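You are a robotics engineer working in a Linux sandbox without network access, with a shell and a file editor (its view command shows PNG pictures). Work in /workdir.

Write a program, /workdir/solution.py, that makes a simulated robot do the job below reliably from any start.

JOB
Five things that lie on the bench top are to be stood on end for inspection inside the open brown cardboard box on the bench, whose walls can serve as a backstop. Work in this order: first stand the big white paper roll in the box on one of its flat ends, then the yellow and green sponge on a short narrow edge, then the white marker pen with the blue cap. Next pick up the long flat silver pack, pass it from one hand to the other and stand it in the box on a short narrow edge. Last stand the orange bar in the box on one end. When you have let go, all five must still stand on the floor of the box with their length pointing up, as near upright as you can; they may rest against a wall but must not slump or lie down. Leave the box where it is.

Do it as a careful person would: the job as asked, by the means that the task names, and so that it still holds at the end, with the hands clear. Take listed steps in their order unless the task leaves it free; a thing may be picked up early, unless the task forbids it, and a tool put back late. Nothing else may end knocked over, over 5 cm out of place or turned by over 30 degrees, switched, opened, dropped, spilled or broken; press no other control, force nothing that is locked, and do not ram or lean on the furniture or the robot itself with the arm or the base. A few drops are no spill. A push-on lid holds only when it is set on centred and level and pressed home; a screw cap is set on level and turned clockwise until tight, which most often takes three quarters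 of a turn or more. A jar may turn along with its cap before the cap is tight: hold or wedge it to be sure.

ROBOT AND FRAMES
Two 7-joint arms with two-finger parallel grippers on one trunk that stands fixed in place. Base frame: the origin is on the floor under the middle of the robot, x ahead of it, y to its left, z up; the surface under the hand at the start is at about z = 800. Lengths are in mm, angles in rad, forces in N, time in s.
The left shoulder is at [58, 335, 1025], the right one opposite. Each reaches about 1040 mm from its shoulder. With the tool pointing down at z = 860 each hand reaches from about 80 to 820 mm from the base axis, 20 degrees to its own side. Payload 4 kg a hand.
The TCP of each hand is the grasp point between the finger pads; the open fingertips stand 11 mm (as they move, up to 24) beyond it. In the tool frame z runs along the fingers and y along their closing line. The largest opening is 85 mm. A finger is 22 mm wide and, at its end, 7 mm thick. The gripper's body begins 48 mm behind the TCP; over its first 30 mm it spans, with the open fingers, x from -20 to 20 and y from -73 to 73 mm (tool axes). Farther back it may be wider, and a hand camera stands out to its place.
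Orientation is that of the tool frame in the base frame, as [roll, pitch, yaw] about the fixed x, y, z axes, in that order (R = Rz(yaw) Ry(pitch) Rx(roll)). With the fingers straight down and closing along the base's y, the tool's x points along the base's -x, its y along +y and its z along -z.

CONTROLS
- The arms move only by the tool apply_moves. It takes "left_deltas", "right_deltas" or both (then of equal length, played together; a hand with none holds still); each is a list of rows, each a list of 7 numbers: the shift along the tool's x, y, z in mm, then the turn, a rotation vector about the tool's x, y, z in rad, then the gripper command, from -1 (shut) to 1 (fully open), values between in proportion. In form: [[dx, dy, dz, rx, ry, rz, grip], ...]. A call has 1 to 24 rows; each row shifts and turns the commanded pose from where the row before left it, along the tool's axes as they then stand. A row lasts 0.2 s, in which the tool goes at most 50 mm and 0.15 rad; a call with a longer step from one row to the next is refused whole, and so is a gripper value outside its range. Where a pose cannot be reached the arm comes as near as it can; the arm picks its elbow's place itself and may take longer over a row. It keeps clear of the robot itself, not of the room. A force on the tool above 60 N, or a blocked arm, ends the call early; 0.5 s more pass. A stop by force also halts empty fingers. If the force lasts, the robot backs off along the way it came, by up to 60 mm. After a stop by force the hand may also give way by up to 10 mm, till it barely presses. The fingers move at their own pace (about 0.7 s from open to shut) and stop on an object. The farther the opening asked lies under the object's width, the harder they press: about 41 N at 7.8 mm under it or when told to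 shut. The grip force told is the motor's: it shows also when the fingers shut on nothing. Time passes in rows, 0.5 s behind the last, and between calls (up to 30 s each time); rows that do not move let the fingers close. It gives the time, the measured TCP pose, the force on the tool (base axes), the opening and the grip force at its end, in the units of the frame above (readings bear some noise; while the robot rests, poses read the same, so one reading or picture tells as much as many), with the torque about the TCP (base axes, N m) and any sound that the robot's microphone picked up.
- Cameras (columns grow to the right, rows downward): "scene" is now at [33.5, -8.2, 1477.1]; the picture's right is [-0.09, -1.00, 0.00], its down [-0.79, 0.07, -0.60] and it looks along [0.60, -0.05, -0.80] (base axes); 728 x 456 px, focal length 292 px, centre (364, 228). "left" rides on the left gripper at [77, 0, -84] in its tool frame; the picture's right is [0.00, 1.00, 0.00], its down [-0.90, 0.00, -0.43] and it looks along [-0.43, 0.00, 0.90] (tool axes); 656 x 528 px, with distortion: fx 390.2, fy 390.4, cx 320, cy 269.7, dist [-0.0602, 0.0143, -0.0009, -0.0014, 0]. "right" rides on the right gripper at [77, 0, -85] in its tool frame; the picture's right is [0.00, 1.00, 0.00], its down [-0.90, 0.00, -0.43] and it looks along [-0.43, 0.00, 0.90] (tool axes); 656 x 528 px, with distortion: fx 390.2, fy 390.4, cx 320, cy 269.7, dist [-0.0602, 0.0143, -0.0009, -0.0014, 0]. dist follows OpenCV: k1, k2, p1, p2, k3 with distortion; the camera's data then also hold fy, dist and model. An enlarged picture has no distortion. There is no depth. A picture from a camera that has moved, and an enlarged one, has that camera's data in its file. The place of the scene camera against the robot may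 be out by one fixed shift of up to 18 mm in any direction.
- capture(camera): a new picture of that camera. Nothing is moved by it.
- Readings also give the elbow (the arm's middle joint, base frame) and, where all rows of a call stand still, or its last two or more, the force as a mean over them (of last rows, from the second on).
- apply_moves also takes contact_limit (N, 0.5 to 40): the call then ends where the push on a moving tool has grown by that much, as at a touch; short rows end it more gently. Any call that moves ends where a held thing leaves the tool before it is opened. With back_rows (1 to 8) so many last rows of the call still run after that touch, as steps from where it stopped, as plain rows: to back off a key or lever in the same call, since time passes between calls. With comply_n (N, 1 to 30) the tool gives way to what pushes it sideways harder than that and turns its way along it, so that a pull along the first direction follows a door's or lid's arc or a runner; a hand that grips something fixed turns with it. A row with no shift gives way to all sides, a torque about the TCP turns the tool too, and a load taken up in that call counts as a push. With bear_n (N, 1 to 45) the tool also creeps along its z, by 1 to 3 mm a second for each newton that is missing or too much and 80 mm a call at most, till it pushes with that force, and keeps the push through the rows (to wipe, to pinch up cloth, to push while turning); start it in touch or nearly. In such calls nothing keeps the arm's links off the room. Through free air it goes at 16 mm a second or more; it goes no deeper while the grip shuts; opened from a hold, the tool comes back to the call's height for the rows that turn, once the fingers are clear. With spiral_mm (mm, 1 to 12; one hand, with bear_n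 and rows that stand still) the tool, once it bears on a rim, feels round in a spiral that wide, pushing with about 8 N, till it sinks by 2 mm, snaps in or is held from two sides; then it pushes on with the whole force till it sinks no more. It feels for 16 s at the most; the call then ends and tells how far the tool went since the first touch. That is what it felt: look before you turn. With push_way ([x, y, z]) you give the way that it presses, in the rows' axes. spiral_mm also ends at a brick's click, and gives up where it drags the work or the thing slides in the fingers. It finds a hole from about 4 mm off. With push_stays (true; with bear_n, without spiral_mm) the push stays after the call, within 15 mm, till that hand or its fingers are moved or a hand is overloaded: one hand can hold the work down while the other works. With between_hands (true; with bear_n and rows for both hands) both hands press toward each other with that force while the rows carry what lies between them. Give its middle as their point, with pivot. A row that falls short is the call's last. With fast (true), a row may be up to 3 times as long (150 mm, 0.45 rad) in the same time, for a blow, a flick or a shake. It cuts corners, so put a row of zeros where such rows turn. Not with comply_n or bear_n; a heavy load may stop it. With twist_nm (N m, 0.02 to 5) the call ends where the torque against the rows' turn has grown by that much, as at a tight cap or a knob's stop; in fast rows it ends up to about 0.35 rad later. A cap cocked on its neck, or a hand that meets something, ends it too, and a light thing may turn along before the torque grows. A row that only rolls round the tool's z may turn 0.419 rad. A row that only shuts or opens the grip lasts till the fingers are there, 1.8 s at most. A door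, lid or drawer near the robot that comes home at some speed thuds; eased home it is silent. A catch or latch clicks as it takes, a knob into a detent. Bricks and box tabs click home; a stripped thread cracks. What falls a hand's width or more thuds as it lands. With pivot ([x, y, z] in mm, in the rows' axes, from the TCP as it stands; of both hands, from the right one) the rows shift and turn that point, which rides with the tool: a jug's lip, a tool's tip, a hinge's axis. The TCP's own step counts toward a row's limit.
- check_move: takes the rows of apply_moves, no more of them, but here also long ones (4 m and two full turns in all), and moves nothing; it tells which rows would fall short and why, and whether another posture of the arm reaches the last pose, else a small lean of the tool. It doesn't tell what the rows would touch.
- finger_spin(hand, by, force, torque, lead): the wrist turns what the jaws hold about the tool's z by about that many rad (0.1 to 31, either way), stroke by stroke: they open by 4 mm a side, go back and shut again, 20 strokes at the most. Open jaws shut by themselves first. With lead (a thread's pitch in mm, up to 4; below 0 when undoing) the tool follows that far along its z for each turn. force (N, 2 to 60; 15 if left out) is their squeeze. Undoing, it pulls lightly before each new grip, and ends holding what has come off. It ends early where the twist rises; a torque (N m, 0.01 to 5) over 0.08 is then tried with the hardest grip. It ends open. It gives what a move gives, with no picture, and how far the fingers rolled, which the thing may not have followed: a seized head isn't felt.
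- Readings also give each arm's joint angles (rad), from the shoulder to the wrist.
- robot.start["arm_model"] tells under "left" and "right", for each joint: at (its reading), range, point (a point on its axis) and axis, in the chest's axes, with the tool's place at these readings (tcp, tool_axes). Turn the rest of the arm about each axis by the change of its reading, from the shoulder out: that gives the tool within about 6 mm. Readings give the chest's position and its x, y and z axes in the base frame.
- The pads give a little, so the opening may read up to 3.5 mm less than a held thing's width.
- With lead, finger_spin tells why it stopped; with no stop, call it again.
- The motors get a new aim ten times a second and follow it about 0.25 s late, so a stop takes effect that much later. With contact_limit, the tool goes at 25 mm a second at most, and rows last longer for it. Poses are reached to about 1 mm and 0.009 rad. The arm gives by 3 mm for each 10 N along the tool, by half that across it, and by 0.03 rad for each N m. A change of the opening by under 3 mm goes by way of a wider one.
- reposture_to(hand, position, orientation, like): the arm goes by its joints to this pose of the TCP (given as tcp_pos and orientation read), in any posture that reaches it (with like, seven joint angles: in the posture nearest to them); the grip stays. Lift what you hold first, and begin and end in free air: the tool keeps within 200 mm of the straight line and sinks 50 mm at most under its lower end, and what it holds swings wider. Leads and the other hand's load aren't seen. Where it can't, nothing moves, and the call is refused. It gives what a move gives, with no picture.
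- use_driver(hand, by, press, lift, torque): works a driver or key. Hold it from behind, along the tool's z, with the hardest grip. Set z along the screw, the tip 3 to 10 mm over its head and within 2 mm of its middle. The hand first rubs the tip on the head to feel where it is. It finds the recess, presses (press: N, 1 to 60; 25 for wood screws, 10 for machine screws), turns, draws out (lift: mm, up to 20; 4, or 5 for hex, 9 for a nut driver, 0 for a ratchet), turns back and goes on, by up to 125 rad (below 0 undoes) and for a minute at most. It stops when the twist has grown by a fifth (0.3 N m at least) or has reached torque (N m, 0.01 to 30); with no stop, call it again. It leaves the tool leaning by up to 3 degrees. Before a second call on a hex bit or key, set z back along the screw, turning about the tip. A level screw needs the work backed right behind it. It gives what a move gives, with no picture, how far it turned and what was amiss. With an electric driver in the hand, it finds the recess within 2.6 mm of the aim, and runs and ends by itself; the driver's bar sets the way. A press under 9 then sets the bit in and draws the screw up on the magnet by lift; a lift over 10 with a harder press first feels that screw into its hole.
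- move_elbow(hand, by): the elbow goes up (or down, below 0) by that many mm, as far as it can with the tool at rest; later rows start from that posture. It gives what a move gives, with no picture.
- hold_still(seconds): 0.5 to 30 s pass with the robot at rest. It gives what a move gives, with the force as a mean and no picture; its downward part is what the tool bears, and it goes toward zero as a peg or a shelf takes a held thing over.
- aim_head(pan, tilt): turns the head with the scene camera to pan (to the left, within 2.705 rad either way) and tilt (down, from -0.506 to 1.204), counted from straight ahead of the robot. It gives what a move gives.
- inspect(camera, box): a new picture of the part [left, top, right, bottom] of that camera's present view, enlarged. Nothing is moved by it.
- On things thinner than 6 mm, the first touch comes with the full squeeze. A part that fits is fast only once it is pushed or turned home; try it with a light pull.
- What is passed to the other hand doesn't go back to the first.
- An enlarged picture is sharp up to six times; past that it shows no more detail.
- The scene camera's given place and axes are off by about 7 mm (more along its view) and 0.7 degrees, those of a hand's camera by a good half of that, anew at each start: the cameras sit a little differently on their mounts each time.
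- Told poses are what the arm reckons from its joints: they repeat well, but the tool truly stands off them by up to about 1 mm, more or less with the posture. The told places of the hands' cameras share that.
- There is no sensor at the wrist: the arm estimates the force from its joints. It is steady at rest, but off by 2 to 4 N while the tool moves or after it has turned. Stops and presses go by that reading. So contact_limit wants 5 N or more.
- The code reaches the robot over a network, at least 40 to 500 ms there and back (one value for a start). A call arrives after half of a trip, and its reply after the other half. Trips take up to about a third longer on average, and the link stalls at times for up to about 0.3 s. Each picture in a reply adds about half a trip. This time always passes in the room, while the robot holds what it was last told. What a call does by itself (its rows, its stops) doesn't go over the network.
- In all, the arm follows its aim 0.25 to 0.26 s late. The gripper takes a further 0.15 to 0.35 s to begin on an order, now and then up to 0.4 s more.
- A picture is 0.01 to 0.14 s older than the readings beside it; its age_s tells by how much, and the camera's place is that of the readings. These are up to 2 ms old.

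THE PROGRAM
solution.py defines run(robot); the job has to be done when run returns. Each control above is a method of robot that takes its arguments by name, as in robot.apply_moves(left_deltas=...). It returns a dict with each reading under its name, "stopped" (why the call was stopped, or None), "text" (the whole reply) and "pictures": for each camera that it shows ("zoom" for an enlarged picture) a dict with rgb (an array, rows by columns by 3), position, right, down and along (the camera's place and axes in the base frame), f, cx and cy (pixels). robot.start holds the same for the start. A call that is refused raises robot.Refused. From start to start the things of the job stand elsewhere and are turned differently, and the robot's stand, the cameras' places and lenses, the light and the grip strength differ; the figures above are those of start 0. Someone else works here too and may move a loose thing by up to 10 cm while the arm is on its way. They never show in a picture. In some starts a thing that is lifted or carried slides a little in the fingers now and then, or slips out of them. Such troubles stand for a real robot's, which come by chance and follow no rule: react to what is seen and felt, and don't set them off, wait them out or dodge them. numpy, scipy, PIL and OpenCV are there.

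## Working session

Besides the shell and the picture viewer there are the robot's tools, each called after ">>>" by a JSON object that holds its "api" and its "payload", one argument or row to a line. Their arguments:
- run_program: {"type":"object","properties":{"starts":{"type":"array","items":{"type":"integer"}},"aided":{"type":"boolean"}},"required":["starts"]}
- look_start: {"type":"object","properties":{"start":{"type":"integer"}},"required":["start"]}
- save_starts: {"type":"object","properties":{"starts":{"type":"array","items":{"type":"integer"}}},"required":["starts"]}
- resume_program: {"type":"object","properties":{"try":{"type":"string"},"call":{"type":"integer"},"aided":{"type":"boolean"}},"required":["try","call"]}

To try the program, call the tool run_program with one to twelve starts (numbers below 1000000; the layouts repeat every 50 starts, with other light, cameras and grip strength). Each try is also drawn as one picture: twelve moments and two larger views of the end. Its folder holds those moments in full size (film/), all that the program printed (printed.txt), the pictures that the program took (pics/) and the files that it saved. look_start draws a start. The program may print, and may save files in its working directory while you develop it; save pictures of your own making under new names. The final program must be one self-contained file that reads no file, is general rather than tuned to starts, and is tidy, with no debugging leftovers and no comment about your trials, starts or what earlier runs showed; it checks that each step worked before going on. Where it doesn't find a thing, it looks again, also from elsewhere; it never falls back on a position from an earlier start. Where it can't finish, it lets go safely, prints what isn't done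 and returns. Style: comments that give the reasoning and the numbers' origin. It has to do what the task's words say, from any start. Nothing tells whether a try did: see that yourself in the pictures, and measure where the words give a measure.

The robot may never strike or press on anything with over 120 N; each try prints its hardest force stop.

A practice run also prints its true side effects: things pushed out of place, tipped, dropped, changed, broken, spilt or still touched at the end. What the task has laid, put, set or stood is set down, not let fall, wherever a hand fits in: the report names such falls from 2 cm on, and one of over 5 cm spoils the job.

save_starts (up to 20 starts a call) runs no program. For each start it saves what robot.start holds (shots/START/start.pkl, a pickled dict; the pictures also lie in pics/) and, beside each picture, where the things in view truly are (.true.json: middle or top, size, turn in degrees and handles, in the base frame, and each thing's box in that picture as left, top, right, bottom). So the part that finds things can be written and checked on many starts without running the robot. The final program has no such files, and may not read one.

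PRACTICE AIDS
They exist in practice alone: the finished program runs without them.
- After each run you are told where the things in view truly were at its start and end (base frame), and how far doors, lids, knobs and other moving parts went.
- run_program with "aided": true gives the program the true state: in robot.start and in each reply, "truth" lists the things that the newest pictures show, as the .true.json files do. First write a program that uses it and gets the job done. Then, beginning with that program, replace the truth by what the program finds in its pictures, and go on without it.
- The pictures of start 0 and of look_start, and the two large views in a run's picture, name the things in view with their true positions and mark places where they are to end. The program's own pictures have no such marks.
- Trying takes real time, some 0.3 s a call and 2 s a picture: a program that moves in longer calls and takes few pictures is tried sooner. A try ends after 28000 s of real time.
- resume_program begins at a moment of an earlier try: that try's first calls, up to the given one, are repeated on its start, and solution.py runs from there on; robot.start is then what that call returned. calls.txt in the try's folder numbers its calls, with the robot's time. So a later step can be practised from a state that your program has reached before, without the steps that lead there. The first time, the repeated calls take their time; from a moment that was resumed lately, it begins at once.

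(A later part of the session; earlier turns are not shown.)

>>> {"api": "run_program", "payload": {
  "starts": [100,101,103,106,107,112,113,116,117,130,131,149]
}}

```text
start 100: the program ran to its end; ended at 489 s after 230 calls; force stops 0; side effects: none; picture: runs/024_start100/film.png
truly, at the start (base frame, mm): till roll middle [521.0, 393.0, 833.0], turned -126.0 degrees; sponge middle [508.0, 215.0, 816.0]; marker pen middle [435.0, 226.0, 809.0], turned 96.0 degrees; dried fish pack middle [470.0, -150.0, 810.0], turned -90.0 degrees; crisp bar middle [470.0, -350.0, 814.0], turned -90.0 degrees; left carton flap middle [610.0, -31.0, 904.0], turned to 12.0 degrees (shut 0.0, open 270.0); back carton flap middle [751.0, 171.0, 904.0], turned to 11.9 degrees (shut 0.0, open 270.0); stock carton middle [796.0, 28.0, 885.0], turned 17.0 degrees; front carton flap middle [841.0, -116.0, 904.0], turned to 11.9 degrees (shut 0.0, open 270.0); top bench drawer middle [590.0, 104.0, 686.0], slid to 0.0 (shut 0.0, open 455.0)
truly, at the end (base frame, mm): till roll middle [831.0, -40.0, 844.0], turned -63.0 degrees; stock carton top [796.0, 28.0, 804.0], turned 17.0 degrees; sponge middle [757.0, 109.0, 851.0]; marker pen middle [943.0, -24.0, 871.0], turned -42.0 degrees; dried fish pack middle [753.0, -107.0, 887.0], turned -163.0 degrees; crisp bar middle [944.0, 85.0, 866.0], turned -72.0 degrees
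truly, parts that move: left carton flap turns from 0 (shut) to 270 (open) degrees: 12 at the start, 12 to 12.1 on the way, 12.1 at the end; back carton flap turns from 0 (shut) to 270 (open) degrees: 11.9 at the start, 11.9 to 11.9 on the way, 11.9 at the end; front carton flap turns from 0 (shut) to 270 (open) degrees: 11.9 at the start, 11.9 to 11.9 on the way, 11.9 at the end; top bench drawer slides from 0 (shut) to 455 (open) mm: 0 at the start, 0 to 0 on the way, 0 at the end; second bench drawer slides from 0 (shut) to 455 (open) mm: 0 at the start, 0 to 0 on the way, 0 at the end; right carton flap turns from 0 (shut) to 270 (open) degrees: 12 at the start, 12 to 12.1 on the way, 12.1 at the end; third bench drawer slides from 0 (shut) to 455 (open) mm: 0 at the start, 0 to 0 on the way, 0 at the end; bars key slides from 0 (shut) to 3 (open) mm: -0 at the start, -0 to -0 on the way, -0 at the end
All five stand in the carton.

start 101: the program ran to its end; ended at 486 s after 224 calls; force stops 0; side effects: none; picture: runs/024_start101/film.png
truly, at the start (base frame, mm): till roll middle [429.0, 496.0, 833.0], turned 66.0 degrees; sponge middle [613.0, 93.0, 816.0]; marker pen middle [627.0, 291.0, 809.0], turned -138.0 degrees; dried fish pack middle [520.0, -100.0, 810.0], turned -90.0 degrees; crisp bar middle [520.0, -300.0, 814.0], turned -90.0 degrees; right carton flap middle [632.0, -214.0, 904.0], turned to 12.0 degrees (shut 0.0, open 270.0); top bench drawer middle [640.0, 154.0, 686.0], slid to 0.0 (shut 0.0, open 455.0); front carton flap middle [791.0, -25.0, 904.0], turned to 11.9 degrees (shut 0.0, open 270.0)
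truly, at the end (base frame, mm): till roll middle [941.0, -104.0, 844.0], turned -135.0 degrees; stock carton top [823.0, -172.0, 804.0], turned -168.0 degrees; sponge middle [823.0, -252.0, 851.0]; marker pen middle [847.0, -57.0, 871.0], turned 68.0 degrees; dried fish pack middle [985.0, -191.0, 887.0], turned -92.0 degrees; crisp bar middle [778.0, -72.0, 866.0], turned 162.0 degrees
truly, parts that move: right carton flap turns from 0 (shut) to 270 (open) degrees: 12 at the start, 12 to 12.1 on the way, 12.1 at the end; top bench drawer slides from 0 (shut) to 455 (open) mm: 0 at the start, 0 to 0 on the way, 0 at the end; front carton flap turns from 0 (shut) to 270 (open) degrees: 11.9 at the start, 11.9 to 11.9 on the way, 11.9 at the end; left carton flap turns from 0 (shut) to 270 (open) degrees: 12 at the start, 12 to 12.1 on the way, 12.1 at the end; back carton flap turns from 0 (shut) to 270 (open) degrees: 11.9 at the start, 11.9 to 11.9 on the way, 11.9 at the end; bars key slides from 0 (shut) to 3 (open) mm: -0 at the start, -0 to -0 on the way, -0 at the end; bags key slides from 0 (shut) to 3 (open) mm: -0 at the start, -0 to -0 on the way, -0 at the end; crackers key slides from 0 (shut) to 3 (open) mm: -0 at the start, -0 to -0 on the way, -0 at the end
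All five stand in the carton.

start 103: the program ran to its end; ended at 493 s after 207 calls; force stops 0; side effects: none; picture: runs/024_start103/film.png
truly, at the start (base frame, mm): till roll middle [586.0, 372.0, 833.0], turned 21.0 degrees; sponge middle [420.0, -36.0, 816.0]; marker pen middle [598.0, 111.0, 809.0], turned 33.0 degrees; dried fish pack middle [520.0, -200.0, 810.0], turned -90.0 degrees; crisp bar middle [520.0, -400.0, 814.0], turned -90.0 degrees; right carton flap middle [846.0, 112.0, 904.0], turned to 12.0 degrees (shut 0.0, open 270.0); back carton flap middle [747.0, -114.0, 904.0], turned to 11.9 degrees (shut 0.0, open 270.0); top bench drawer middle [640.0, 54.0, 686.0], slid to 0.0 (shut 0.0, open 455.0)
truly, at the end (base frame, mm): till roll middle [963.0, -8.0, 844.0], turned -154.0 degrees; sponge middle [890.0, -62.0, 851.0]; marker pen middle [942.0, 60.0, 871.0], turned 33.0 degrees; dried fish pack middle [1002.0, -64.0, 887.0], turned -62.0 degrees; crisp bar middle [1025.0, -155.0, 866.0], turned 89.0 degrees
truly, parts that move: right carton flap turns from 0 (shut) to 270 (open) degrees: 12 at the start, 12 to 12.1 on the way, 12.1 at the end; back carton flap turns from 0 (shut) to 270 (open) degrees: 11.9 at the start, 11.9 to 11.9 on the way, 11.9 at the end; top bench drawer slides from 0 (shut) to 455 (open) mm: 0 at the start, 0 to 0 on the way, 0 at the end; second bench drawer slides from 0 (shut) to 455 (open) mm: 0 at the start, 0 to 0 on the way, 0 at the end; front carton flap turns from 0 (shut) to 270 (open) degrees: 11.9 at the start, 11.9 to 11.9 on the way, 11.9 at the end; left carton flap turns from 0 (shut) to 270 (open) degrees: 12 at the start, 12 to 12.1 on the way, 12.1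 at the end; bars key slides from 0 (shut) to 3 (open) mm: -0 at the start, -0 to -0 on the way, -0 at the end; bags key slides from 0 (shut) to 3 (open) mm: -0 at the start, -0 to -0 on the way, -0 at the end
sponge: its spot in the carton is out of reach
sponge: its spot in the carton is out of reach
All five stand in the carton.

start 106: the program ran to its end; ended at 461 s after 215 calls; force stops 0; side effects: none; picture: runs/024_start106/film.png
truly, at the start (base frame, mm): till roll middle [524.0, 330.0, 833.0], turned 24.0 degrees; sponge middle [427.0, 194.0, 816.0]; marker pen middle [513.0, 65.0, 809.0], turned 82.0 degrees; dried fish pack middle [470.0, -150.0, 810.0], turned -90.0 degrees; crisp bar middle [470.0, -350.0, 814.0], turned -90.0 degrees; left carton flap middle [611.0, -140.0, 904.0], turned to 12.0 degrees (shut 0.0, open 270.0); front carton flap middle [832.0, -250.0, 904.0], turned to 11.9 degrees (shut 0.0, open 270.0); stock carton middle [803.0, -102.0, 885.0], turned 11.0 degrees; bars key middle [692.0, -519.0, 880.0], slid to -0.0 (shut 0.0, open 3.0); back carton flap middle [774.0, 45.0, 904.0], turned to 11.9 degrees (shut 0.0, open 270.0); bags key middle [692.0, -568.0, 880.0], slid to -0.0 (shut 0.0, open 3.0)
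truly, at the end (base frame, mm): till roll middle [828.0, -173.0, 844.0], turned 115.0 degrees; sponge middle [770.0, -34.0, 851.0]; marker pen middle [919.0, 21.0, 871.0], turned 50.0 degrees; dried fish pack middle [743.0, -231.0, 887.0], turned -169.0 degrees; crisp bar middle [957.0, -68.0, 866.0], turned -79.0 degrees
truly, parts that move: left carton flap turns from 0 (shut) to 270 (open) degrees: 12 at the start, 12 to 12 on the way, 12 at the end; front carton flap turns from 0 (shut) to 270 (open) degrees: 11.9 at the start, 11.9 to 11.9 on the way, 11.9 at the end; bars key slides from 0 (shut) to 3 (open) mm: -0 at the start, -0 to -0 on the way, -0 at the end; back carton flap turns from 0 (shut) to 270 (open) degrees: 11.9 at the start, 11.9 to 11.9 on the way, 11.9 at the end; bags key slides from 0 (shut) to 3 (open) mm: -0 at the start, -0 to -0 on the way, -0 at the end; top bench drawer slides from 0 (shut) to 455 (open) mm: 0 at the start, 0 to 0 on the way, 0 at the end; second bench drawer slides from 0 (shut) to 455 (open) mm: 0 at the start, 0 to 0 on the way, 0 at the end; right carton flap turns from 0 (shut) to 270 (open) degrees: 12 at the start, 12 to 12 on the way, 12 at the end
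All five stand in the carton.

start 107: the program ran to its end; ended at 497 s after 209 calls; force stops 0; side effects: none; picture: runs/024_start107/film.png
truly, at the start (base frame, mm): till roll middle [408.0, 450.0, 833.0], turned 38.0 degrees; sponge middle [504.0, 74.0, 816.0]; marker pen middle [479.0, 195.0, 809.0], turned -26.0 degrees; dried fish pack middle [420.0, -100.0, 810.0], turned -90.0 degrees; crisp bar middle [420.0, -300.0, 814.0], turned -90.0 degrees; front carton flap middle [708.0, -73.0, 904.0], turned to 11.9 degrees (shut 0.0, open 270.0); tomato snack bag middle [800.0, 400.0, 821.0], turned -90.0 degrees; bars key middle [642.0, -469.0, 880.0], slid to -0.0 (shut 0.0, open 3.0)
truly, at the end (base frame, mm): till roll middle [367.0, 152.0, 833.0], turned 150.0 degrees; sponge middle [944.0, -200.0, 851.0]; marker pen middle [946.0, 33.0, 871.0], turned 48.0 degrees; dried fish pack middle [864.0, 59.0, 887.0], turned -23.0 degrees; crisp bar middle [972.0, -96.0, 866.0], turned -99.0 degrees
truly, parts that move: front carton flap turns from 0 (shut) to 270 (open) degrees: 11.9 at the start, 11.9 to 11.9 on the way, 11.9 at the end; bars key slides from 0 (shut) to 3 (open) mm: -0 at the start, -0 to -0 on the way, -0 at the end; top bench drawer slides from 0 (shut) to 455 (open) mm: 0 at the start, 0 to 0 on the way, 0 at the end; second bench drawer slides from 0 (shut) to 455 (open) mm: 0 at the start, 0 to 0 on the way, 0 at the end; left carton flap turns from 0 (shut) to 270 (open) degrees: 12 at the start, 12 to 12 on the way, 12 at the end; third bench drawer slides from 0 (shut) to 455 (open) mm: 0 at the start, 0 to 0 on the way, 0 at the end; right carton flap turns from 0 (shut) to 270 (open) degrees: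 12 at the start, 12 to 12 on the way, 12 at the end; back carton flap turns from 0 (shut) to 270 (open) degrees: 11.9 at the start, 11.9 to 11.9 on the way, 11.9 at the end
paper roll: there is no place to set it down
paper roll: there is no place to set it down
paper roll: there is no place to set it down
paper roll: there is no place to set it down
paper roll: there is no place to set it down
paper roll: there is no place to set it down
Not seen standing in the carton: paper roll

start 112: the program ran to its end; ended at 424 s after 204 calls; force stops 0; side effects: none; picture: runs/024_start112/film.png
truly, at the start (base frame, mm): till roll middle [455.0, 292.0, 833.0], turned 170.0 degrees; sponge middle [611.0, 252.0, 816.0]; marker pen middle [578.0, 71.0, 809.0], turned 172.0 degrees; dried fish pack middle [520.0, -100.0, 810.0], turned -90.0 degrees; crisp bar middle [520.0, -300.0, 814.0], turned -90.0 degrees
truly, at the end (base frame, mm): till roll middle [999.0, 119.0, 844.0], turned 166.0 degrees; stock carton top [895.0, 106.0, 804.0], turned 38.0 degrees; sponge middle [913.0, 153.0, 851.0]; marker pen middle [962.0, 17.0, 871.0], turned -13.0 degrees; dried fish pack middle [1004.0, 216.0, 887.0], turned -66.0 degrees; crisp bar middle [897.0, -35.0, 866.0], turned 38.0 degrees
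truly, parts that move: back carton flap turns from 0 (shut) to 270 (open) degrees: 11.9 at the start, 11.9 to 11.9 on the way, 11.9 at the end; top bench drawer slides from 0 (shut) to 455 (open) mm: 0 at the start, 0 to 0 on the way, 0 at the end; left carton flap turns from 0 (shut) to 270 (open) degrees: 12 at the start, 12 to 12.1 on the way, 12.1 at the end; second bench drawer slides from 0 (shut) to 455 (open) mm: 0 at the start, 0 to 0 on the way, 0 at the end; third bench drawer slides from 0 (shut) to 455 (open) mm: 0 at the start, 0 to 0 on the way, 0 at the end; right carton flap turns from 0 (shut) to 270 (open) degrees: 12 at the start, 12 to 12.1 on the way, 12.1 at the end; front carton flap turns from 0 (shut) to 270 (open) degrees: 11.9 at the start, 11.9 to 11.9 on the way, 11.9 at the end; bars key slides from 0 (shut) to 3 (open) mm: -0 at the start, -0 to -0 on the way, -0 at the end
All five stand in the carton.

start 113: the program ran to its end; ended at 450 s after 224 calls; force stops 0; side effects: none; picture: runs/024_start113/film.png
truly, at the start (base frame, mm): till roll middle [515.0, 282.0, 833.0], turned -142.0 degrees; sponge middle [638.0, 170.0, 816.0]; marker pen middle [498.0, -91.0, 809.0], turned -127.0 degrees; dried fish pack middle [520.0, -200.0, 810.0], turned -90.0 degrees; crisp bar middle [520.0, -400.0, 814.0], turned -90.0 degrees; left carton flap middle [715.0, -260.0, 904.0], turned to 12.0 degrees (shut 0.0, open 270.0)
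truly, at the end (base frame, mm): till roll middle [885.0, -142.0, 844.0], turned 62.0 degrees; sponge middle [1028.0, -209.0, 851.0]; marker pen middle [980.0, -285.0, 871.0], turned -21.0 degrees; dried fish pack middle [1041.0, -113.0, 887.0], turned -71.0 degrees; crisp bar middle [917.0, -304.0, 866.0], turned 49.0 degrees
truly, parts that move: left carton flap turns from 0 (shut) to 270 (open) degrees: 12 at the start, 12 to 12.1 on the way, 12.1 at the end; top bench drawer slides from 0 (shut) to 455 (open) mm: 0 at the start, 0 to 0 on the way, 0 at the end; back carton flap turns from 0 (shut) to 270 (open) degrees: 11.9 at the start, 11.9 to 11.9 on the way, 11.9 at the end; second bench drawer slides from 0 (shut) to 455 (open) mm: 0 at the start, 0 to 0 on the way, 0 at the end; front carton flap turns from 0 (shut) to 270 (open) degrees: 11.9 at the start, 11.9 to 11.9 on the way, 11.9 at the end; right carton flap turns from 0 (shut) to 270 (open) degrees: 12 at the start, 12 to 12.1 on the way, 12.1 at the end; bars key slides from 0 (shut) to 3 (open) mm: -0 at the start, -0 to -0 on the way, -0 at the end; third bench drawer slides from 0 (shut) to 455 (open) mm: 0 at the start, 0 to 0 on the way, 0 at the end
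All five stand in the carton.

start 116: the program ran to its end; ended at 546 s after 249 calls; force stops 0; side effects: none; picture: runs/024_start116/film.png
truly, at the start (base frame, mm): till roll middle [633.0, 312.0, 833.0], turned 13.0 degrees; sponge middle [483.0, 360.0, 816.0]; marker pen middle [391.0, 58.0, 809.0], turned 89.0 degrees; dried fish pack middle [520.0, -150.0, 810.0], turned -90.0 degrees; crisp bar middle [520.0, -350.0, 814.0], turned -90.0 degrees; back carton flap middle [758.0, -7.0, 904.0], turned to 11.9 degrees (shut 0.0, open 270.0); top bench drawer middle [640.0, 104.0, 686.0], slid to 0.0 (shut 0.0, open 455.0)
truly, at the end (base frame, mm): till roll middle [949.0, 14.0, 844.0], turned -157.0 degrees; sponge middle [905.0, -31.0, 851.0]; marker pen middle [1016.0, -37.0, 871.0], turned 11.0 degrees; dried fish pack middle [936.0, 113.0, 887.0], turned -39.0 degrees; crisp bar middle [1002.0, -137.0, 866.0], turned 80.0 degrees
truly, parts that move: back carton flap turns from 0 (shut) to 270 (open) degrees: 11.9 at the start, 11.9 to 11.9 on the way, 11.9 at the end; top bench drawer slides from 0 (shut) to 455 (open) mm: 0 at the start, 0 to 0 on the way, 0 at the end; right carton flap turns from 0 (shut) to 270 (open) degrees: 12 at the start, 12 to 12.1 on the way, 12.1 at the end; second bench drawer slides from 0 (shut) to 455 (open) mm: 0 at the start, 0 to 0 on the way, 0 at the end; third bench drawer slides from 0 (shut) to 455 (open) mm: 0 at the start, 0 to 0 on the way, 0 at the end; front carton flap turns from 0 (shut) to 270 (open) degrees: 11.9 at the start, 11.9 to 11.9 on the way, 11.9 at the end; left carton flap turns from 0 (shut) to 270 (open) degrees: 12 at the start, 12 to 12.1 on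 the way, 12.1 at the end; bars key slides from 0 (shut) to 3 (open) mm: -0 at the start, -0 to -0 on the way, -0 at the end
All five stand in the carton.

start 117: the program ran to its end; ended at 520 s after 232 calls; force stops 0; side effects: none; picture: runs/024_start117/film.png
truly, at the start (base frame, mm): till roll middle [537.0, 394.0, 833.0], turned 55.0 degrees; sponge middle [447.0, 290.0, 816.0]; marker pen middle [369.0, -26.0, 809.0], turned -120.0 degrees; dried fish pack middle [470.0, -200.0, 810.0], turned -90.0 degrees; crisp bar middle [470.0, -400.0, 814.0], turned -90.0 degrees; right carton flap middle [700.0, -352.0, 904.0], turned to 12.0 degrees (shut 0.0, open 270.0); front carton flap middle [672.0, -107.0, 904.0], turned to 11.9 degrees (shut 0.0, open 270.0); stock carton middle [801.0, -184.0, 885.0], turned -121.0 degrees; bars key middle [692.0, -569.0, 880.0], slid to -0.0 (shut 0.0, open 3.0); top bench drawer middle [590.0, 54.0, 686.0], slid to 0.0 (shut 0.0, open 455.0)
truly, at the end (base frame, mm): till roll middle [834.0, -65.0, 844.0], turned -143.0 degrees; sponge middle [768.0, -249.0, 851.0]; marker pen middle [950.0, -92.0, 871.0], turned 26.0 degrees; dried fish pack middle [859.0, -312.0, 887.0], turned -121.0 degrees; crisp bar middle [917.0, -210.0, 866.0], turned -121.0 degrees
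truly, parts that move: right carton flap turns from 0 (shut) to 270 (open) degrees: 12 at the start, 12 to 12.1 on the way, 12.1 at the end; front carton flap turns from 0 (shut) to 270 (open) degrees: 11.9 at the start, 11.9 to 11.9 on the way, 11.9 at the end; bars key slides from 0 (shut) to 3 (open) mm: -0 at the start, -0 to -0 on the way, -0 at the end; top bench drawer slides from 0 (shut) to 455 (open) mm: 0 at the start, 0 to 0 on the way, 0 at the end; left carton flap turns from 0 (shut) to 270 (open) degrees: 12 at the start, 12 to 12.1 on the way, 12.1 at the end; second bench drawer slides from 0 (shut) to 455 (open) mm: 0 at the start, 0 to 0 on the way, 0 at the end; back carton flap turns from 0 (shut) to 270 (open) degrees: 11.9 at the start, 11.9 to 11.9 on the way, 11.9 at the end; bags key slides from 0 (shut) to 3 (open) mm: -0 at the start, -0 to -0 on the way, -0 at the end
All five stand in the carton.

start 130: the program ran to its end; ended at 462 s after 234 calls; force stops 0; side effects: none; picture: runs/024_start130/film.png
truly, at the start (base frame, mm): till roll middle [366.0, 307.0, 833.0], turned 146.0 degrees; sponge middle [591.0, 275.0, 816.0]; marker pen middle [431.0, 27.0, 809.0], turned -22.0 degrees; dried fish pack middle [470.0, -150.0, 810.0], turned -90.0 degrees; crisp bar middle [470.0, -350.0, 814.0], turned -90.0 degrees; right carton flap middle [678.0, 120.0, 904.0], turned to 12.0 degrees (shut 0.0, open 270.0); front carton flap middle [863.0, 284.0, 904.0], turned to 11.9 degrees (shut 0.0, open 270.0)
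truly, at the end (base frame, mm): till roll middle [906.0, 50.0, 844.0], turned 114.0 degrees; stock carton top [873.0, 134.0, 804.0], turned -176.0 degrees; sponge middle [973.0, 191.0, 851.0]; marker pen middle [899.0, 220.0, 871.0], turned 31.0 degrees; dried fish pack middle [1031.0, 95.0, 887.0], turned 79.0 degrees; crisp bar middle [830.0, 21.0, 866.0], turned 19.0 degrees
truly, parts that move: right carton flap turns from 0 (shut) to 270 (open) degrees: 12 at the start, 12 to 12 on the way, 12 at the end; front carton flap turns from 0 (shut) to 270 (open) degrees: 11.9 at the start, 11.9 to 11.9 on the way, 11.9 at the end; top bench drawer slides from 0 (shut) to 455 (open) mm: 0 at the start, 0 to 0 on the way, 0 at the end; second bench drawer slides from 0 (shut) to 455 (open) mm: 0 at the start, 0 to 0 on the way, 0 at the end; back carton flap turns from 0 (shut) to 270 (open) degrees: 11.9 at the start, 11.9 to 11.9 on the way, 11.9 at the end; left carton flap turns from 0 (shut) to 270 (open) degrees: 12 at the start, 12 to 12 on the way, 12 at the end; third bench drawer slides from 0 (shut) to 455 (open) mm: 0 at the start, 0 to 0 on the way, 0 at the end; bars key slides from 0 (shut) to 3 (open) mm: -0 at the start, -0 to -0 on the way, -0 at the end
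All five stand in the carton.

start 131: the program ran to its end; ended at 664 s after 277 calls; force stops 0; side effects: none; picture: runs/024_start131/film.png
truly, at the start (base frame, mm): till roll middle [499.0, 314.0, 833.0], turned 91.0 degrees; sponge middle [411.0, 97.0, 816.0]; marker pen middle [550.0, 64.0, 809.0], turned -129.0 degrees; dried fish pack middle [520.0, -150.0, 810.0], turned -90.0 degrees; crisp bar middle [520.0, -350.0, 814.0], turned -90.0 degrees; back carton flap middle [783.0, -126.0, 904.0], turned to 11.9 degrees (shut 0.0, open 270.0)
truly, at the end (base frame, mm): till roll middle [917.0, -208.0, 844.0], turned 157.0 degrees; sponge middle [992.0, -116.0, 851.0]; marker pen middle [1038.0, -186.0, 871.0], turned 4.0 degrees; dried fish pack middle [984.0, -31.0, 887.0], turned -46.0 degrees; crisp bar middle [1011.0, -282.0, 866.0], turned 73.0 degrees
truly, parts that move: back carton flap turns from 0 (shut) to 270 (open) degrees: 11.9 at the start, 11.9 to 11.9 on the way, 11.9 at the end; top bench drawer slides from 0 (shut) to 455 (open) mm: 0 at the start, 0 to 0 on the way, 0 at the end; second bench drawer slides from 0 (shut) to 455 (open) mm: 0 at the start, 0 to 0 on the way, 0 at the end; right carton flap turns from 0 (shut) to 270 (open) degrees: 12 at the start, 12 to 12 on the way, 12 at the end; left carton flap turns from 0 (shut) to 270 (open) degrees: 12 at the start, 12 to 12 on the way, 12 at the end; bars key slides from 0 (shut) to 3 (open) mm: -0 at the start, -0 to -0 on the way, -0 at the end; front carton flap turns from 0 (shut) to 270 (open) degrees: 11.9 at the start, 11.9 to 11.9 on the way, 11.9 at the end; bags key slides from 0 (shut) to 3 (open) mm: -0 at the start, -0 to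 -0 on the way, -0 at the end
marker pen: the left hand was stopped: stopped in row 8 (left hand): the held thing left the tool; the commanded pose is now the measured one
All five stand in the carton.

start 149: the program ran to its end; ended at 540 s after 238 calls; force stops 0; side effects: none; picture: runs/024_start149/film.png
truly, at the start (base frame, mm): till roll middle [374.0, 456.0, 833.0], turned 74.0 degrees; sponge middle [517.0, 389.0, 816.0]; marker pen middle [322.0, 85.0, 809.0], turned 82.0 degrees; dried fish pack middle [420.0, -150.0, 810.0], turned -90.0 degrees; crisp bar middle [420.0, -350.0, 814.0], turned -90.0 degrees; back carton flap middle [722.0, -68.0, 904.0], turned to 11.9 degrees (shut 0.0, open 270.0); tomato snack bag middle [800.0, 350.0, 821.0], turned -90.0 degrees; right carton flap middle [848.0, 144.0, 904.0], turned to 12.0 degrees (shut 0.0, open 270.0)
truly, at the end (base frame, mm): till roll middle [965.0, -104.0, 844.0], turned -172.0 degrees; sponge middle [895.0, -121.0, 851.0]; marker pen middle [952.0, 83.0, 871.0], turned 34.0 degrees; dried fish pack middle [835.0, 97.0, 887.0], turned -24.0 degrees; crisp bar middle [974.0, 9.0, 866.0], turned -69.0 degrees
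truly, parts that move: back carton flap turns from 0 (shut) to 270 (open) degrees: 11.9 at the start, 11.9 to 12 on the way, 12 at the end; right carton flap turns from 0 (shut) to 270 (open) degrees: 12 at the start, 12 to 12.1 on the way, 12.1 at the end; top bench drawer slides from 0 (shut) to 455 (open) mm: 0 at the start, 0 to 0 on the way, 0 at the end; front carton flap turns from 0 (shut) to 270 (open) degrees: 10.7 at the start, 10.7 to 10.8 on the way, 10.8 at the end; left carton flap turns from 0 (shut) to 270 (open) degrees: 12 at the start, 12 to 12.1 on the way, 12.1 at the end; bars key slides from 0 (shut) to 3 (open) mm: -0 at the start, -0 to -0 on the way, -0 at the end; bags key slides from 0 (shut) to 3 (open) mm: -0 at the start, -0 to -0 on the way, -0 at the end; crackers key slides from 0 (shut) to 3 (open) mm: -0 at the start, -0 to -0 on the way, -0 at the end
silver pack: its spot in the carton is out of reach
All five stand in the carton.
```

View /workdir/runs/024_start107/film.png

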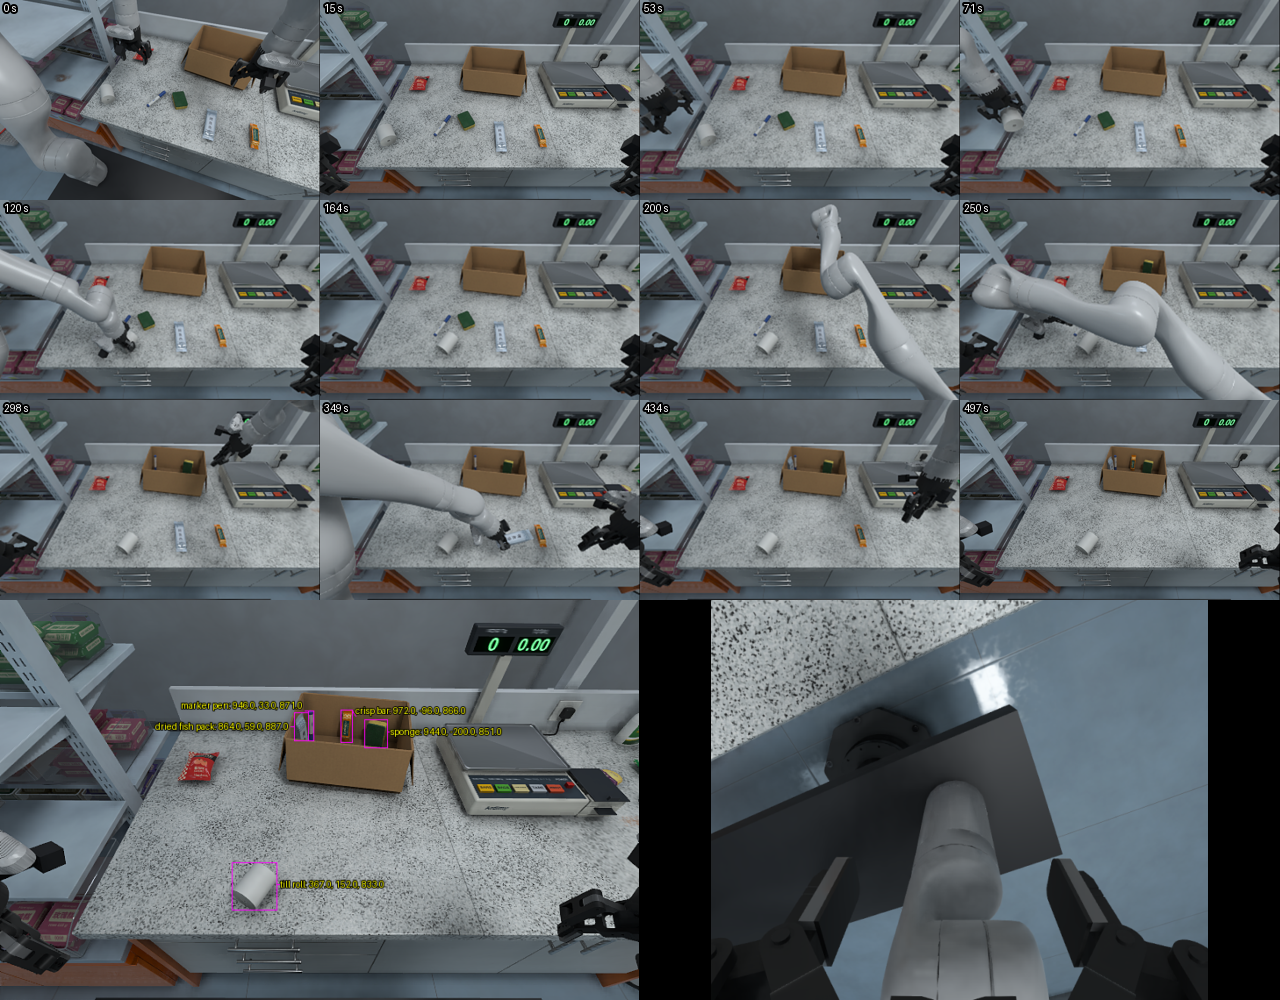

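```bash
cd /workdir && wc -l src/* && cat src/m_job.py
```

```text
   123 src/a_head.py
   165 src/b_arm.py
   139 src/c_things.py
   246 src/d_room.py
   292 src/e_plan.py
   126 src/f_bot.py
   217 src/g_views.py
   313 src/h_fit.py
   201 src/i_eyes.py
   262 src/m_job.py
  2084 total
# ------------------------------------------------------------------------------------------
# The job
# ------------------------------------------------------------------------------------------

MOST_STEPS = 24  # for one thing; it takes two to five if nothing goes wrong
MOST_DEAD_ENDS = 5


class Job:
    """Decides each step from what is held and what was last seen."""

    def __init__(self, robot):
        self.bot = Bot(robot)
        self.room = self.bot.room
        self.eyes = Eyes(self.bot)
        self.layout = {}  # the spot planned for each thing
        self.hold = None
        self.pack_hand = None  # the hand that the pack has been passed to
        self.steps, self.dead_ends = Counter(), Counter()

    def stands(self, kind):
        """Whether the thing was upright in the carton when last seen."""
        return kind in self.room.boxed() and kind not in self.eyes.missing and abs(self.room.things[kind][2, 2]) > 0.9

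    def is_hopeless(self, kind):
        return self.steps[kind] > MOST_STEPS or self.dead_ends[kind] > MOST_DEAD_ENDS

    def next_kind(self):
        if self.hold:
            return self.hold.kind
        return next((kind for kind in ORDER if not self.stands(kind) and not self.is_hopeless(kind)), None)

    def run(self):
        """Work through the things, then look them over; what has fallen meanwhile is stood up again."""
        try:
            self.eyes.survey()
            while self.next_kind():
                while self.next_kind():
                    self.step(self.next_kind())
                if self.room.boxed():
                    self.eyes.seek(self.room.boxed(), self.eyes.carton_sights())
        except Setback as setback:
            print(f"Stopped: {setback}")
        for hand in HANDS:
            with suppress(Setback):
                self.bot.park(hand)
        undone = [kind.name for kind in ORDER if not self.stands(kind)]
        print(f"Not seen standing in the carton: {', '.join(undone)}" if undone else "All five stand in the carton.")

    def step(self, kind):
        """Take the next step with a thing.  After a setback, go on from the state that it leaves."""
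        self.steps[kind] += 1
        self.room.least_gap = TIGHT_GAP if self.dead_ends[kind] > 1 else CLOSE_GAP
        try:
            if not self.hold:
                self.fetch(kind)
            elif self.is_hopeless(kind):
                self.give_up()
            elif kind is PACK and not self.pack_hand:
                self.pass_over()
            elif self.hold.suits(self.spot_for(kind)):
                self.put_in_box(self.layout[kind])
            else:
                self.put_on_bench(self.layout[kind])
        except Setback as setback:
            print(f"{kind.name}: {setback}")
            if isinstance(setback, DeadEnd):
                self.layout = {}
                self.dead_ends[kind] += 1
            if self.hold and not self.still_holds():
                self.hold = None

    def hands_for(self, kind):
        return [self.pack_hand] if kind is PACK and self.pack_hand else HANDS

    def spot_for(self, kind):
        """The thing's spot.  If it has none, plan for all that are left, or else for it alone."""
        if kind not in self.layout:
            hold = self.hold if kind is not PACK or self.pack_hand else None
            options = {later: spot_options(self.room, later, self.hands_for(later), hold if later is kind else None)
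                       for later in ORDER[ORDER.index(kind):] if not self.stands(later)}
            self.layout = plan_layout(self.room, options)
            if not self.layout and self.room.least_gap == TIGHT_GAP:
                self.layout = plan_layout(self.room, {kind: options[kind]})
        if not self.layout:
            raise DeadEnd("there is no room for it in the carton")
        return self.layout[kind]

    def fetch(self, kind):
        """Pick a thing up: with the grip that stands it in the carton if possible, else with any."""
        bot, room = self.bot, self.room
        self.eyes.look_round(kind)
        if self.stands(kind):  # though maybe not at its spot
            self.layout = {}
            return
        where, spot = room.things[kind], self.spot_for(kind)
        if kind is PACK and not self.pack_hand:
            reach = plan_any_pick(room, [OTHER[spot.hand]], kind, where) or plan_any_pick(room, HANDS, kind, where)
        else:
            reach = (plan_pick(room, spot.hand, kind, where, [spot.grip])
                     or plan_any_pick(room, self.hands_for(kind), kind, where))
        if not reach:
            raise DeadEnd("no hand can grip it where it is")
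        self.take(kind, reach, lambda where: self.eyes.follow(kind, reach.hand, where))
        tool = bot.tool(reach.hand)
        drawn = shifted(tool, room.way_out(kind, tool @ inverse(reach.grip)))
        lifted = shifted(drawn, reach.hover * Z)  # straight up keeps the thing away from the bench's edge
        if not room.can_glide(reach.hand, [drawn, lifted], carrying_shape(kind, reach.grip)):
            lifted = shifted(drawn, reach.hover)
        try:
            bot.glide(reach.hand, drawn, lifted, step=20)
        except Setback:
            bot.glide(reach.hand, lifted)
            raise
        self.check_hold()

    def take(self, kind, reach, locate, beside=None):
        """Go to a thing and grip it.  `locate` tells its pose, first from afar and then from nearby."""
        bot, hand = self.bot, reach.hand
        bot.set_opening(hand, reach.opening)
        bot.travel(hand, reach.joints, hand_shape([reach.opening]), beside)
        waiting = bot.tool(hand)
        try:
            where = locate(reach.where)
            for _ in range(4):  # until two looks agree, for someone may just be moving it
                bot.glide(hand, shifted(where @ reach.grip, 45 * unit(reach.hover)))
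                before, where = where, locate(where)
                if difference(before, where)[0] < 4:
                    break
            bot.glide(hand, where @ reach.grip, step=5, contact_limit=15)
            bot.set_opening(hand, kind.held_width if kind.give else 0)
            if not bot.grips(hand, kind):
                raise Setback(f"the fingers closed to {bot.width(hand):.0f} mm")
        except Setback:
            bot.set_opening(hand, reach.opening)
            bot.glide(hand, waiting)
            raise
        # The pads have centred and squared the thing; along them it is still where it was.
        grip = pose((inverse(where) @ bot.tool(hand))[:3, 3] * [1, 0, 1], reach.grip[:3, :3])
        self.hold = Hold(kind, hand, grip)
        self.room.things.pop(kind, None)
        self.eyes.note_grip(*self.hold)

    def still_holds(self):
        return self.bot.grips(self.hold.hand, self.hold.kind)

    def check_hold(self):
        """Make sure that the thing is still held and see how.  Returns its pose."""
        if not self.still_holds():
            raise Setback("it has slipped out of the fingers")
        _, hand, grip = self.hold
        self.hold = self.hold._replace(grip=self.eyes.present_grip(hand, grip))
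        return self.bot.tool(hand) @ inverse(self.hold.grip)

    def pass_over(self):
        """Hold the pack out a little above the bench and take it with the other hand."""
        bot, (kind, giver, grip) = self.bot, self.hold
        if self.spot_for(kind).hand == giver:
            self.layout = plan_layout(self.room, {kind: spot_options(self.room, kind, [OTHER[giver]])})
        spot = self.spot_for(kind)
        bot.park(spot.hand)
        found = plan_transfer(self.room, self.hold, air_places(self.room, giver), spot, in_air=True)
        if not found:
            raise DeadEnd("the hands find no place to meet")
        bring, fetch = found
        bot.travel(giver, bring.joints, carrying_shape(kind, grip))
        self.check_hold()
        bot.glide(giver, bring.where @ self.hold.grip)
        self.take(kind, fetch, lambda where: min(symmetries(kind, self.check_hold()),
                                                 key=lambda variant: difference(variant, where)[1]),
                  beside=carrying_shape(kind, self.hold.grip))
        self.pack_hand = spot.hand
        bot.set_opening(giver, bring.opening)
        bot.glide(giver, shifted(bot.tool(giver), bring.hover))
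        bot.park(giver, beside=carrying_shape(kind, self.hold.grip))
        bot.glide(spot.hand, shifted(bot.tool(spot.hand), 60 * Z))
        self.check_hold()

    def set_down(self, where, opening):
        """Lower the held thing to a pose and let go, once it is seen to be true to that pose."""
        bot, (kind, hand, _) = self.bot, self.hold
        most_tilt = (4 if kind in (ROLL, SPONGE) else 1.5) * DEG  # the pen topples at 9 / 67 rad, or 7 degrees

        def is_true():
            error = inverse(self.check_hold()) @ shifted(where, (bot.tool(hand) - goal)[2, 3] * Z)
            return np.linalg.norm(error[:3, 3]) < 4 and np.arccos(min(error[2, 2], 1)) < most_tilt

        for _ in range(5):
            goal = where @ self.hold.grip
            if self.room.hand_gap(goal, placing_shape(kind, self.hold.grip)) < TIGHT_GAP:
                raise DeadEnd("as it now sits in the fingers, the hand has no room")
            bot.glide(hand, shifted(goal, 12 * Z), step=8)
            if not is_true():
                continue
            if kind.give:  # too soft to be felt
                bot.glide(hand, shifted(goal, -1.5 * Z), step=3)
            else:
                bot.touch_down(hand, goal)
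            if is_true():
                self.room.things[kind], self.hold = where, None
                bot.set_opening(hand, opening)
                return
            bot.glide(hand, shifted(bot.tool(hand), 12 * Z), step=8)
        raise Setback("it does not stay put in the fingers")

    def put_in_box(self, spot):
        """Stand the held thing at its spot, leave the way it came, and see whether it stands."""
        bot, room, (kind, hand, grip) = self.bot, self.room, self.hold
        bot.park(OTHER[hand], beside=carrying_shape(kind, grip))
        entry, halfway = way_in(room.box @ spot.stand @ grip, spot.setback)
        joints = plan_entry(room, self.hold, spot)
        if joints is None:
            raise DeadEnd("its spot in the carton is out of reach")
        bot.travel(hand, joints, carrying_shape(kind, grip))
        self.check_hold()
        distance, angle = difference(grip, self.hold.grip)
        if self.eyes.check_carton(tolerance=8) or distance > 5 or angle > 2.5 * DEG:
            return  # more has changed than the clearance allows for; the next step plans the way in again
        try:
            bot.glide(hand, halfway, step=20)
            self.check_hold()
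            self.set_down(room.box @ spot.stand, release_opening(kind))
        finally:
            bot.glide(hand, backed(bot.tool(hand), min(15, difference(bot.tool(hand), halfway)[0])), halfway, step=12)
            bot.glide(hand, entry)
        self.eyes.check_placed(kind, hand)
        if not self.stands(kind):
            raise DeadEnd("it is not seen to stand")

    def put_on_bench(self, spot=None):
        """Set the held thing down; if a spot is given, so that it can be gripped as that needs."""
        bot, (kind, hand, grip) = self.bot, self.hold
        bot.park(OTHER[hand], beside=carrying_shape(kind, grip))
        for standing in (False,) if kind.seam else (False, True):
            found = plan_transfer(self.room, self.hold, bench_places(self.room, kind, grip, standing), spot)
            if found:
                break
        else:
            raise DeadEnd("there is no place to set it down")
        bring = found[0]
        bot.travel(hand, bring.joints, carrying_shape(kind, grip))
        self.check_hold()
        try:
            self.set_down(bring.where, bring.opening)
        finally:
            bot.glide(hand, shifted(bot.tool(hand), bring.hover))

    def give_up(self):
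        """Get rid of the held thing without dropping it: at a free place, or else straight below."""
        bot, hand = self.bot, self.hold.hand
        with suppress(Setback):
            self.put_on_bench()
        if self.hold:
            self.hold, above = None, bot.tool(hand)
            with suppress(Setback):
                bot.glide(hand, shifted(above, (BENCH_Z - above[2, 3]) * Z), step=5, contact_limit=6)
            bot.set_opening(hand, FULL_OPENING)
            bot.glide(hand, above)


def run(robot):
    Job(robot).run()
```

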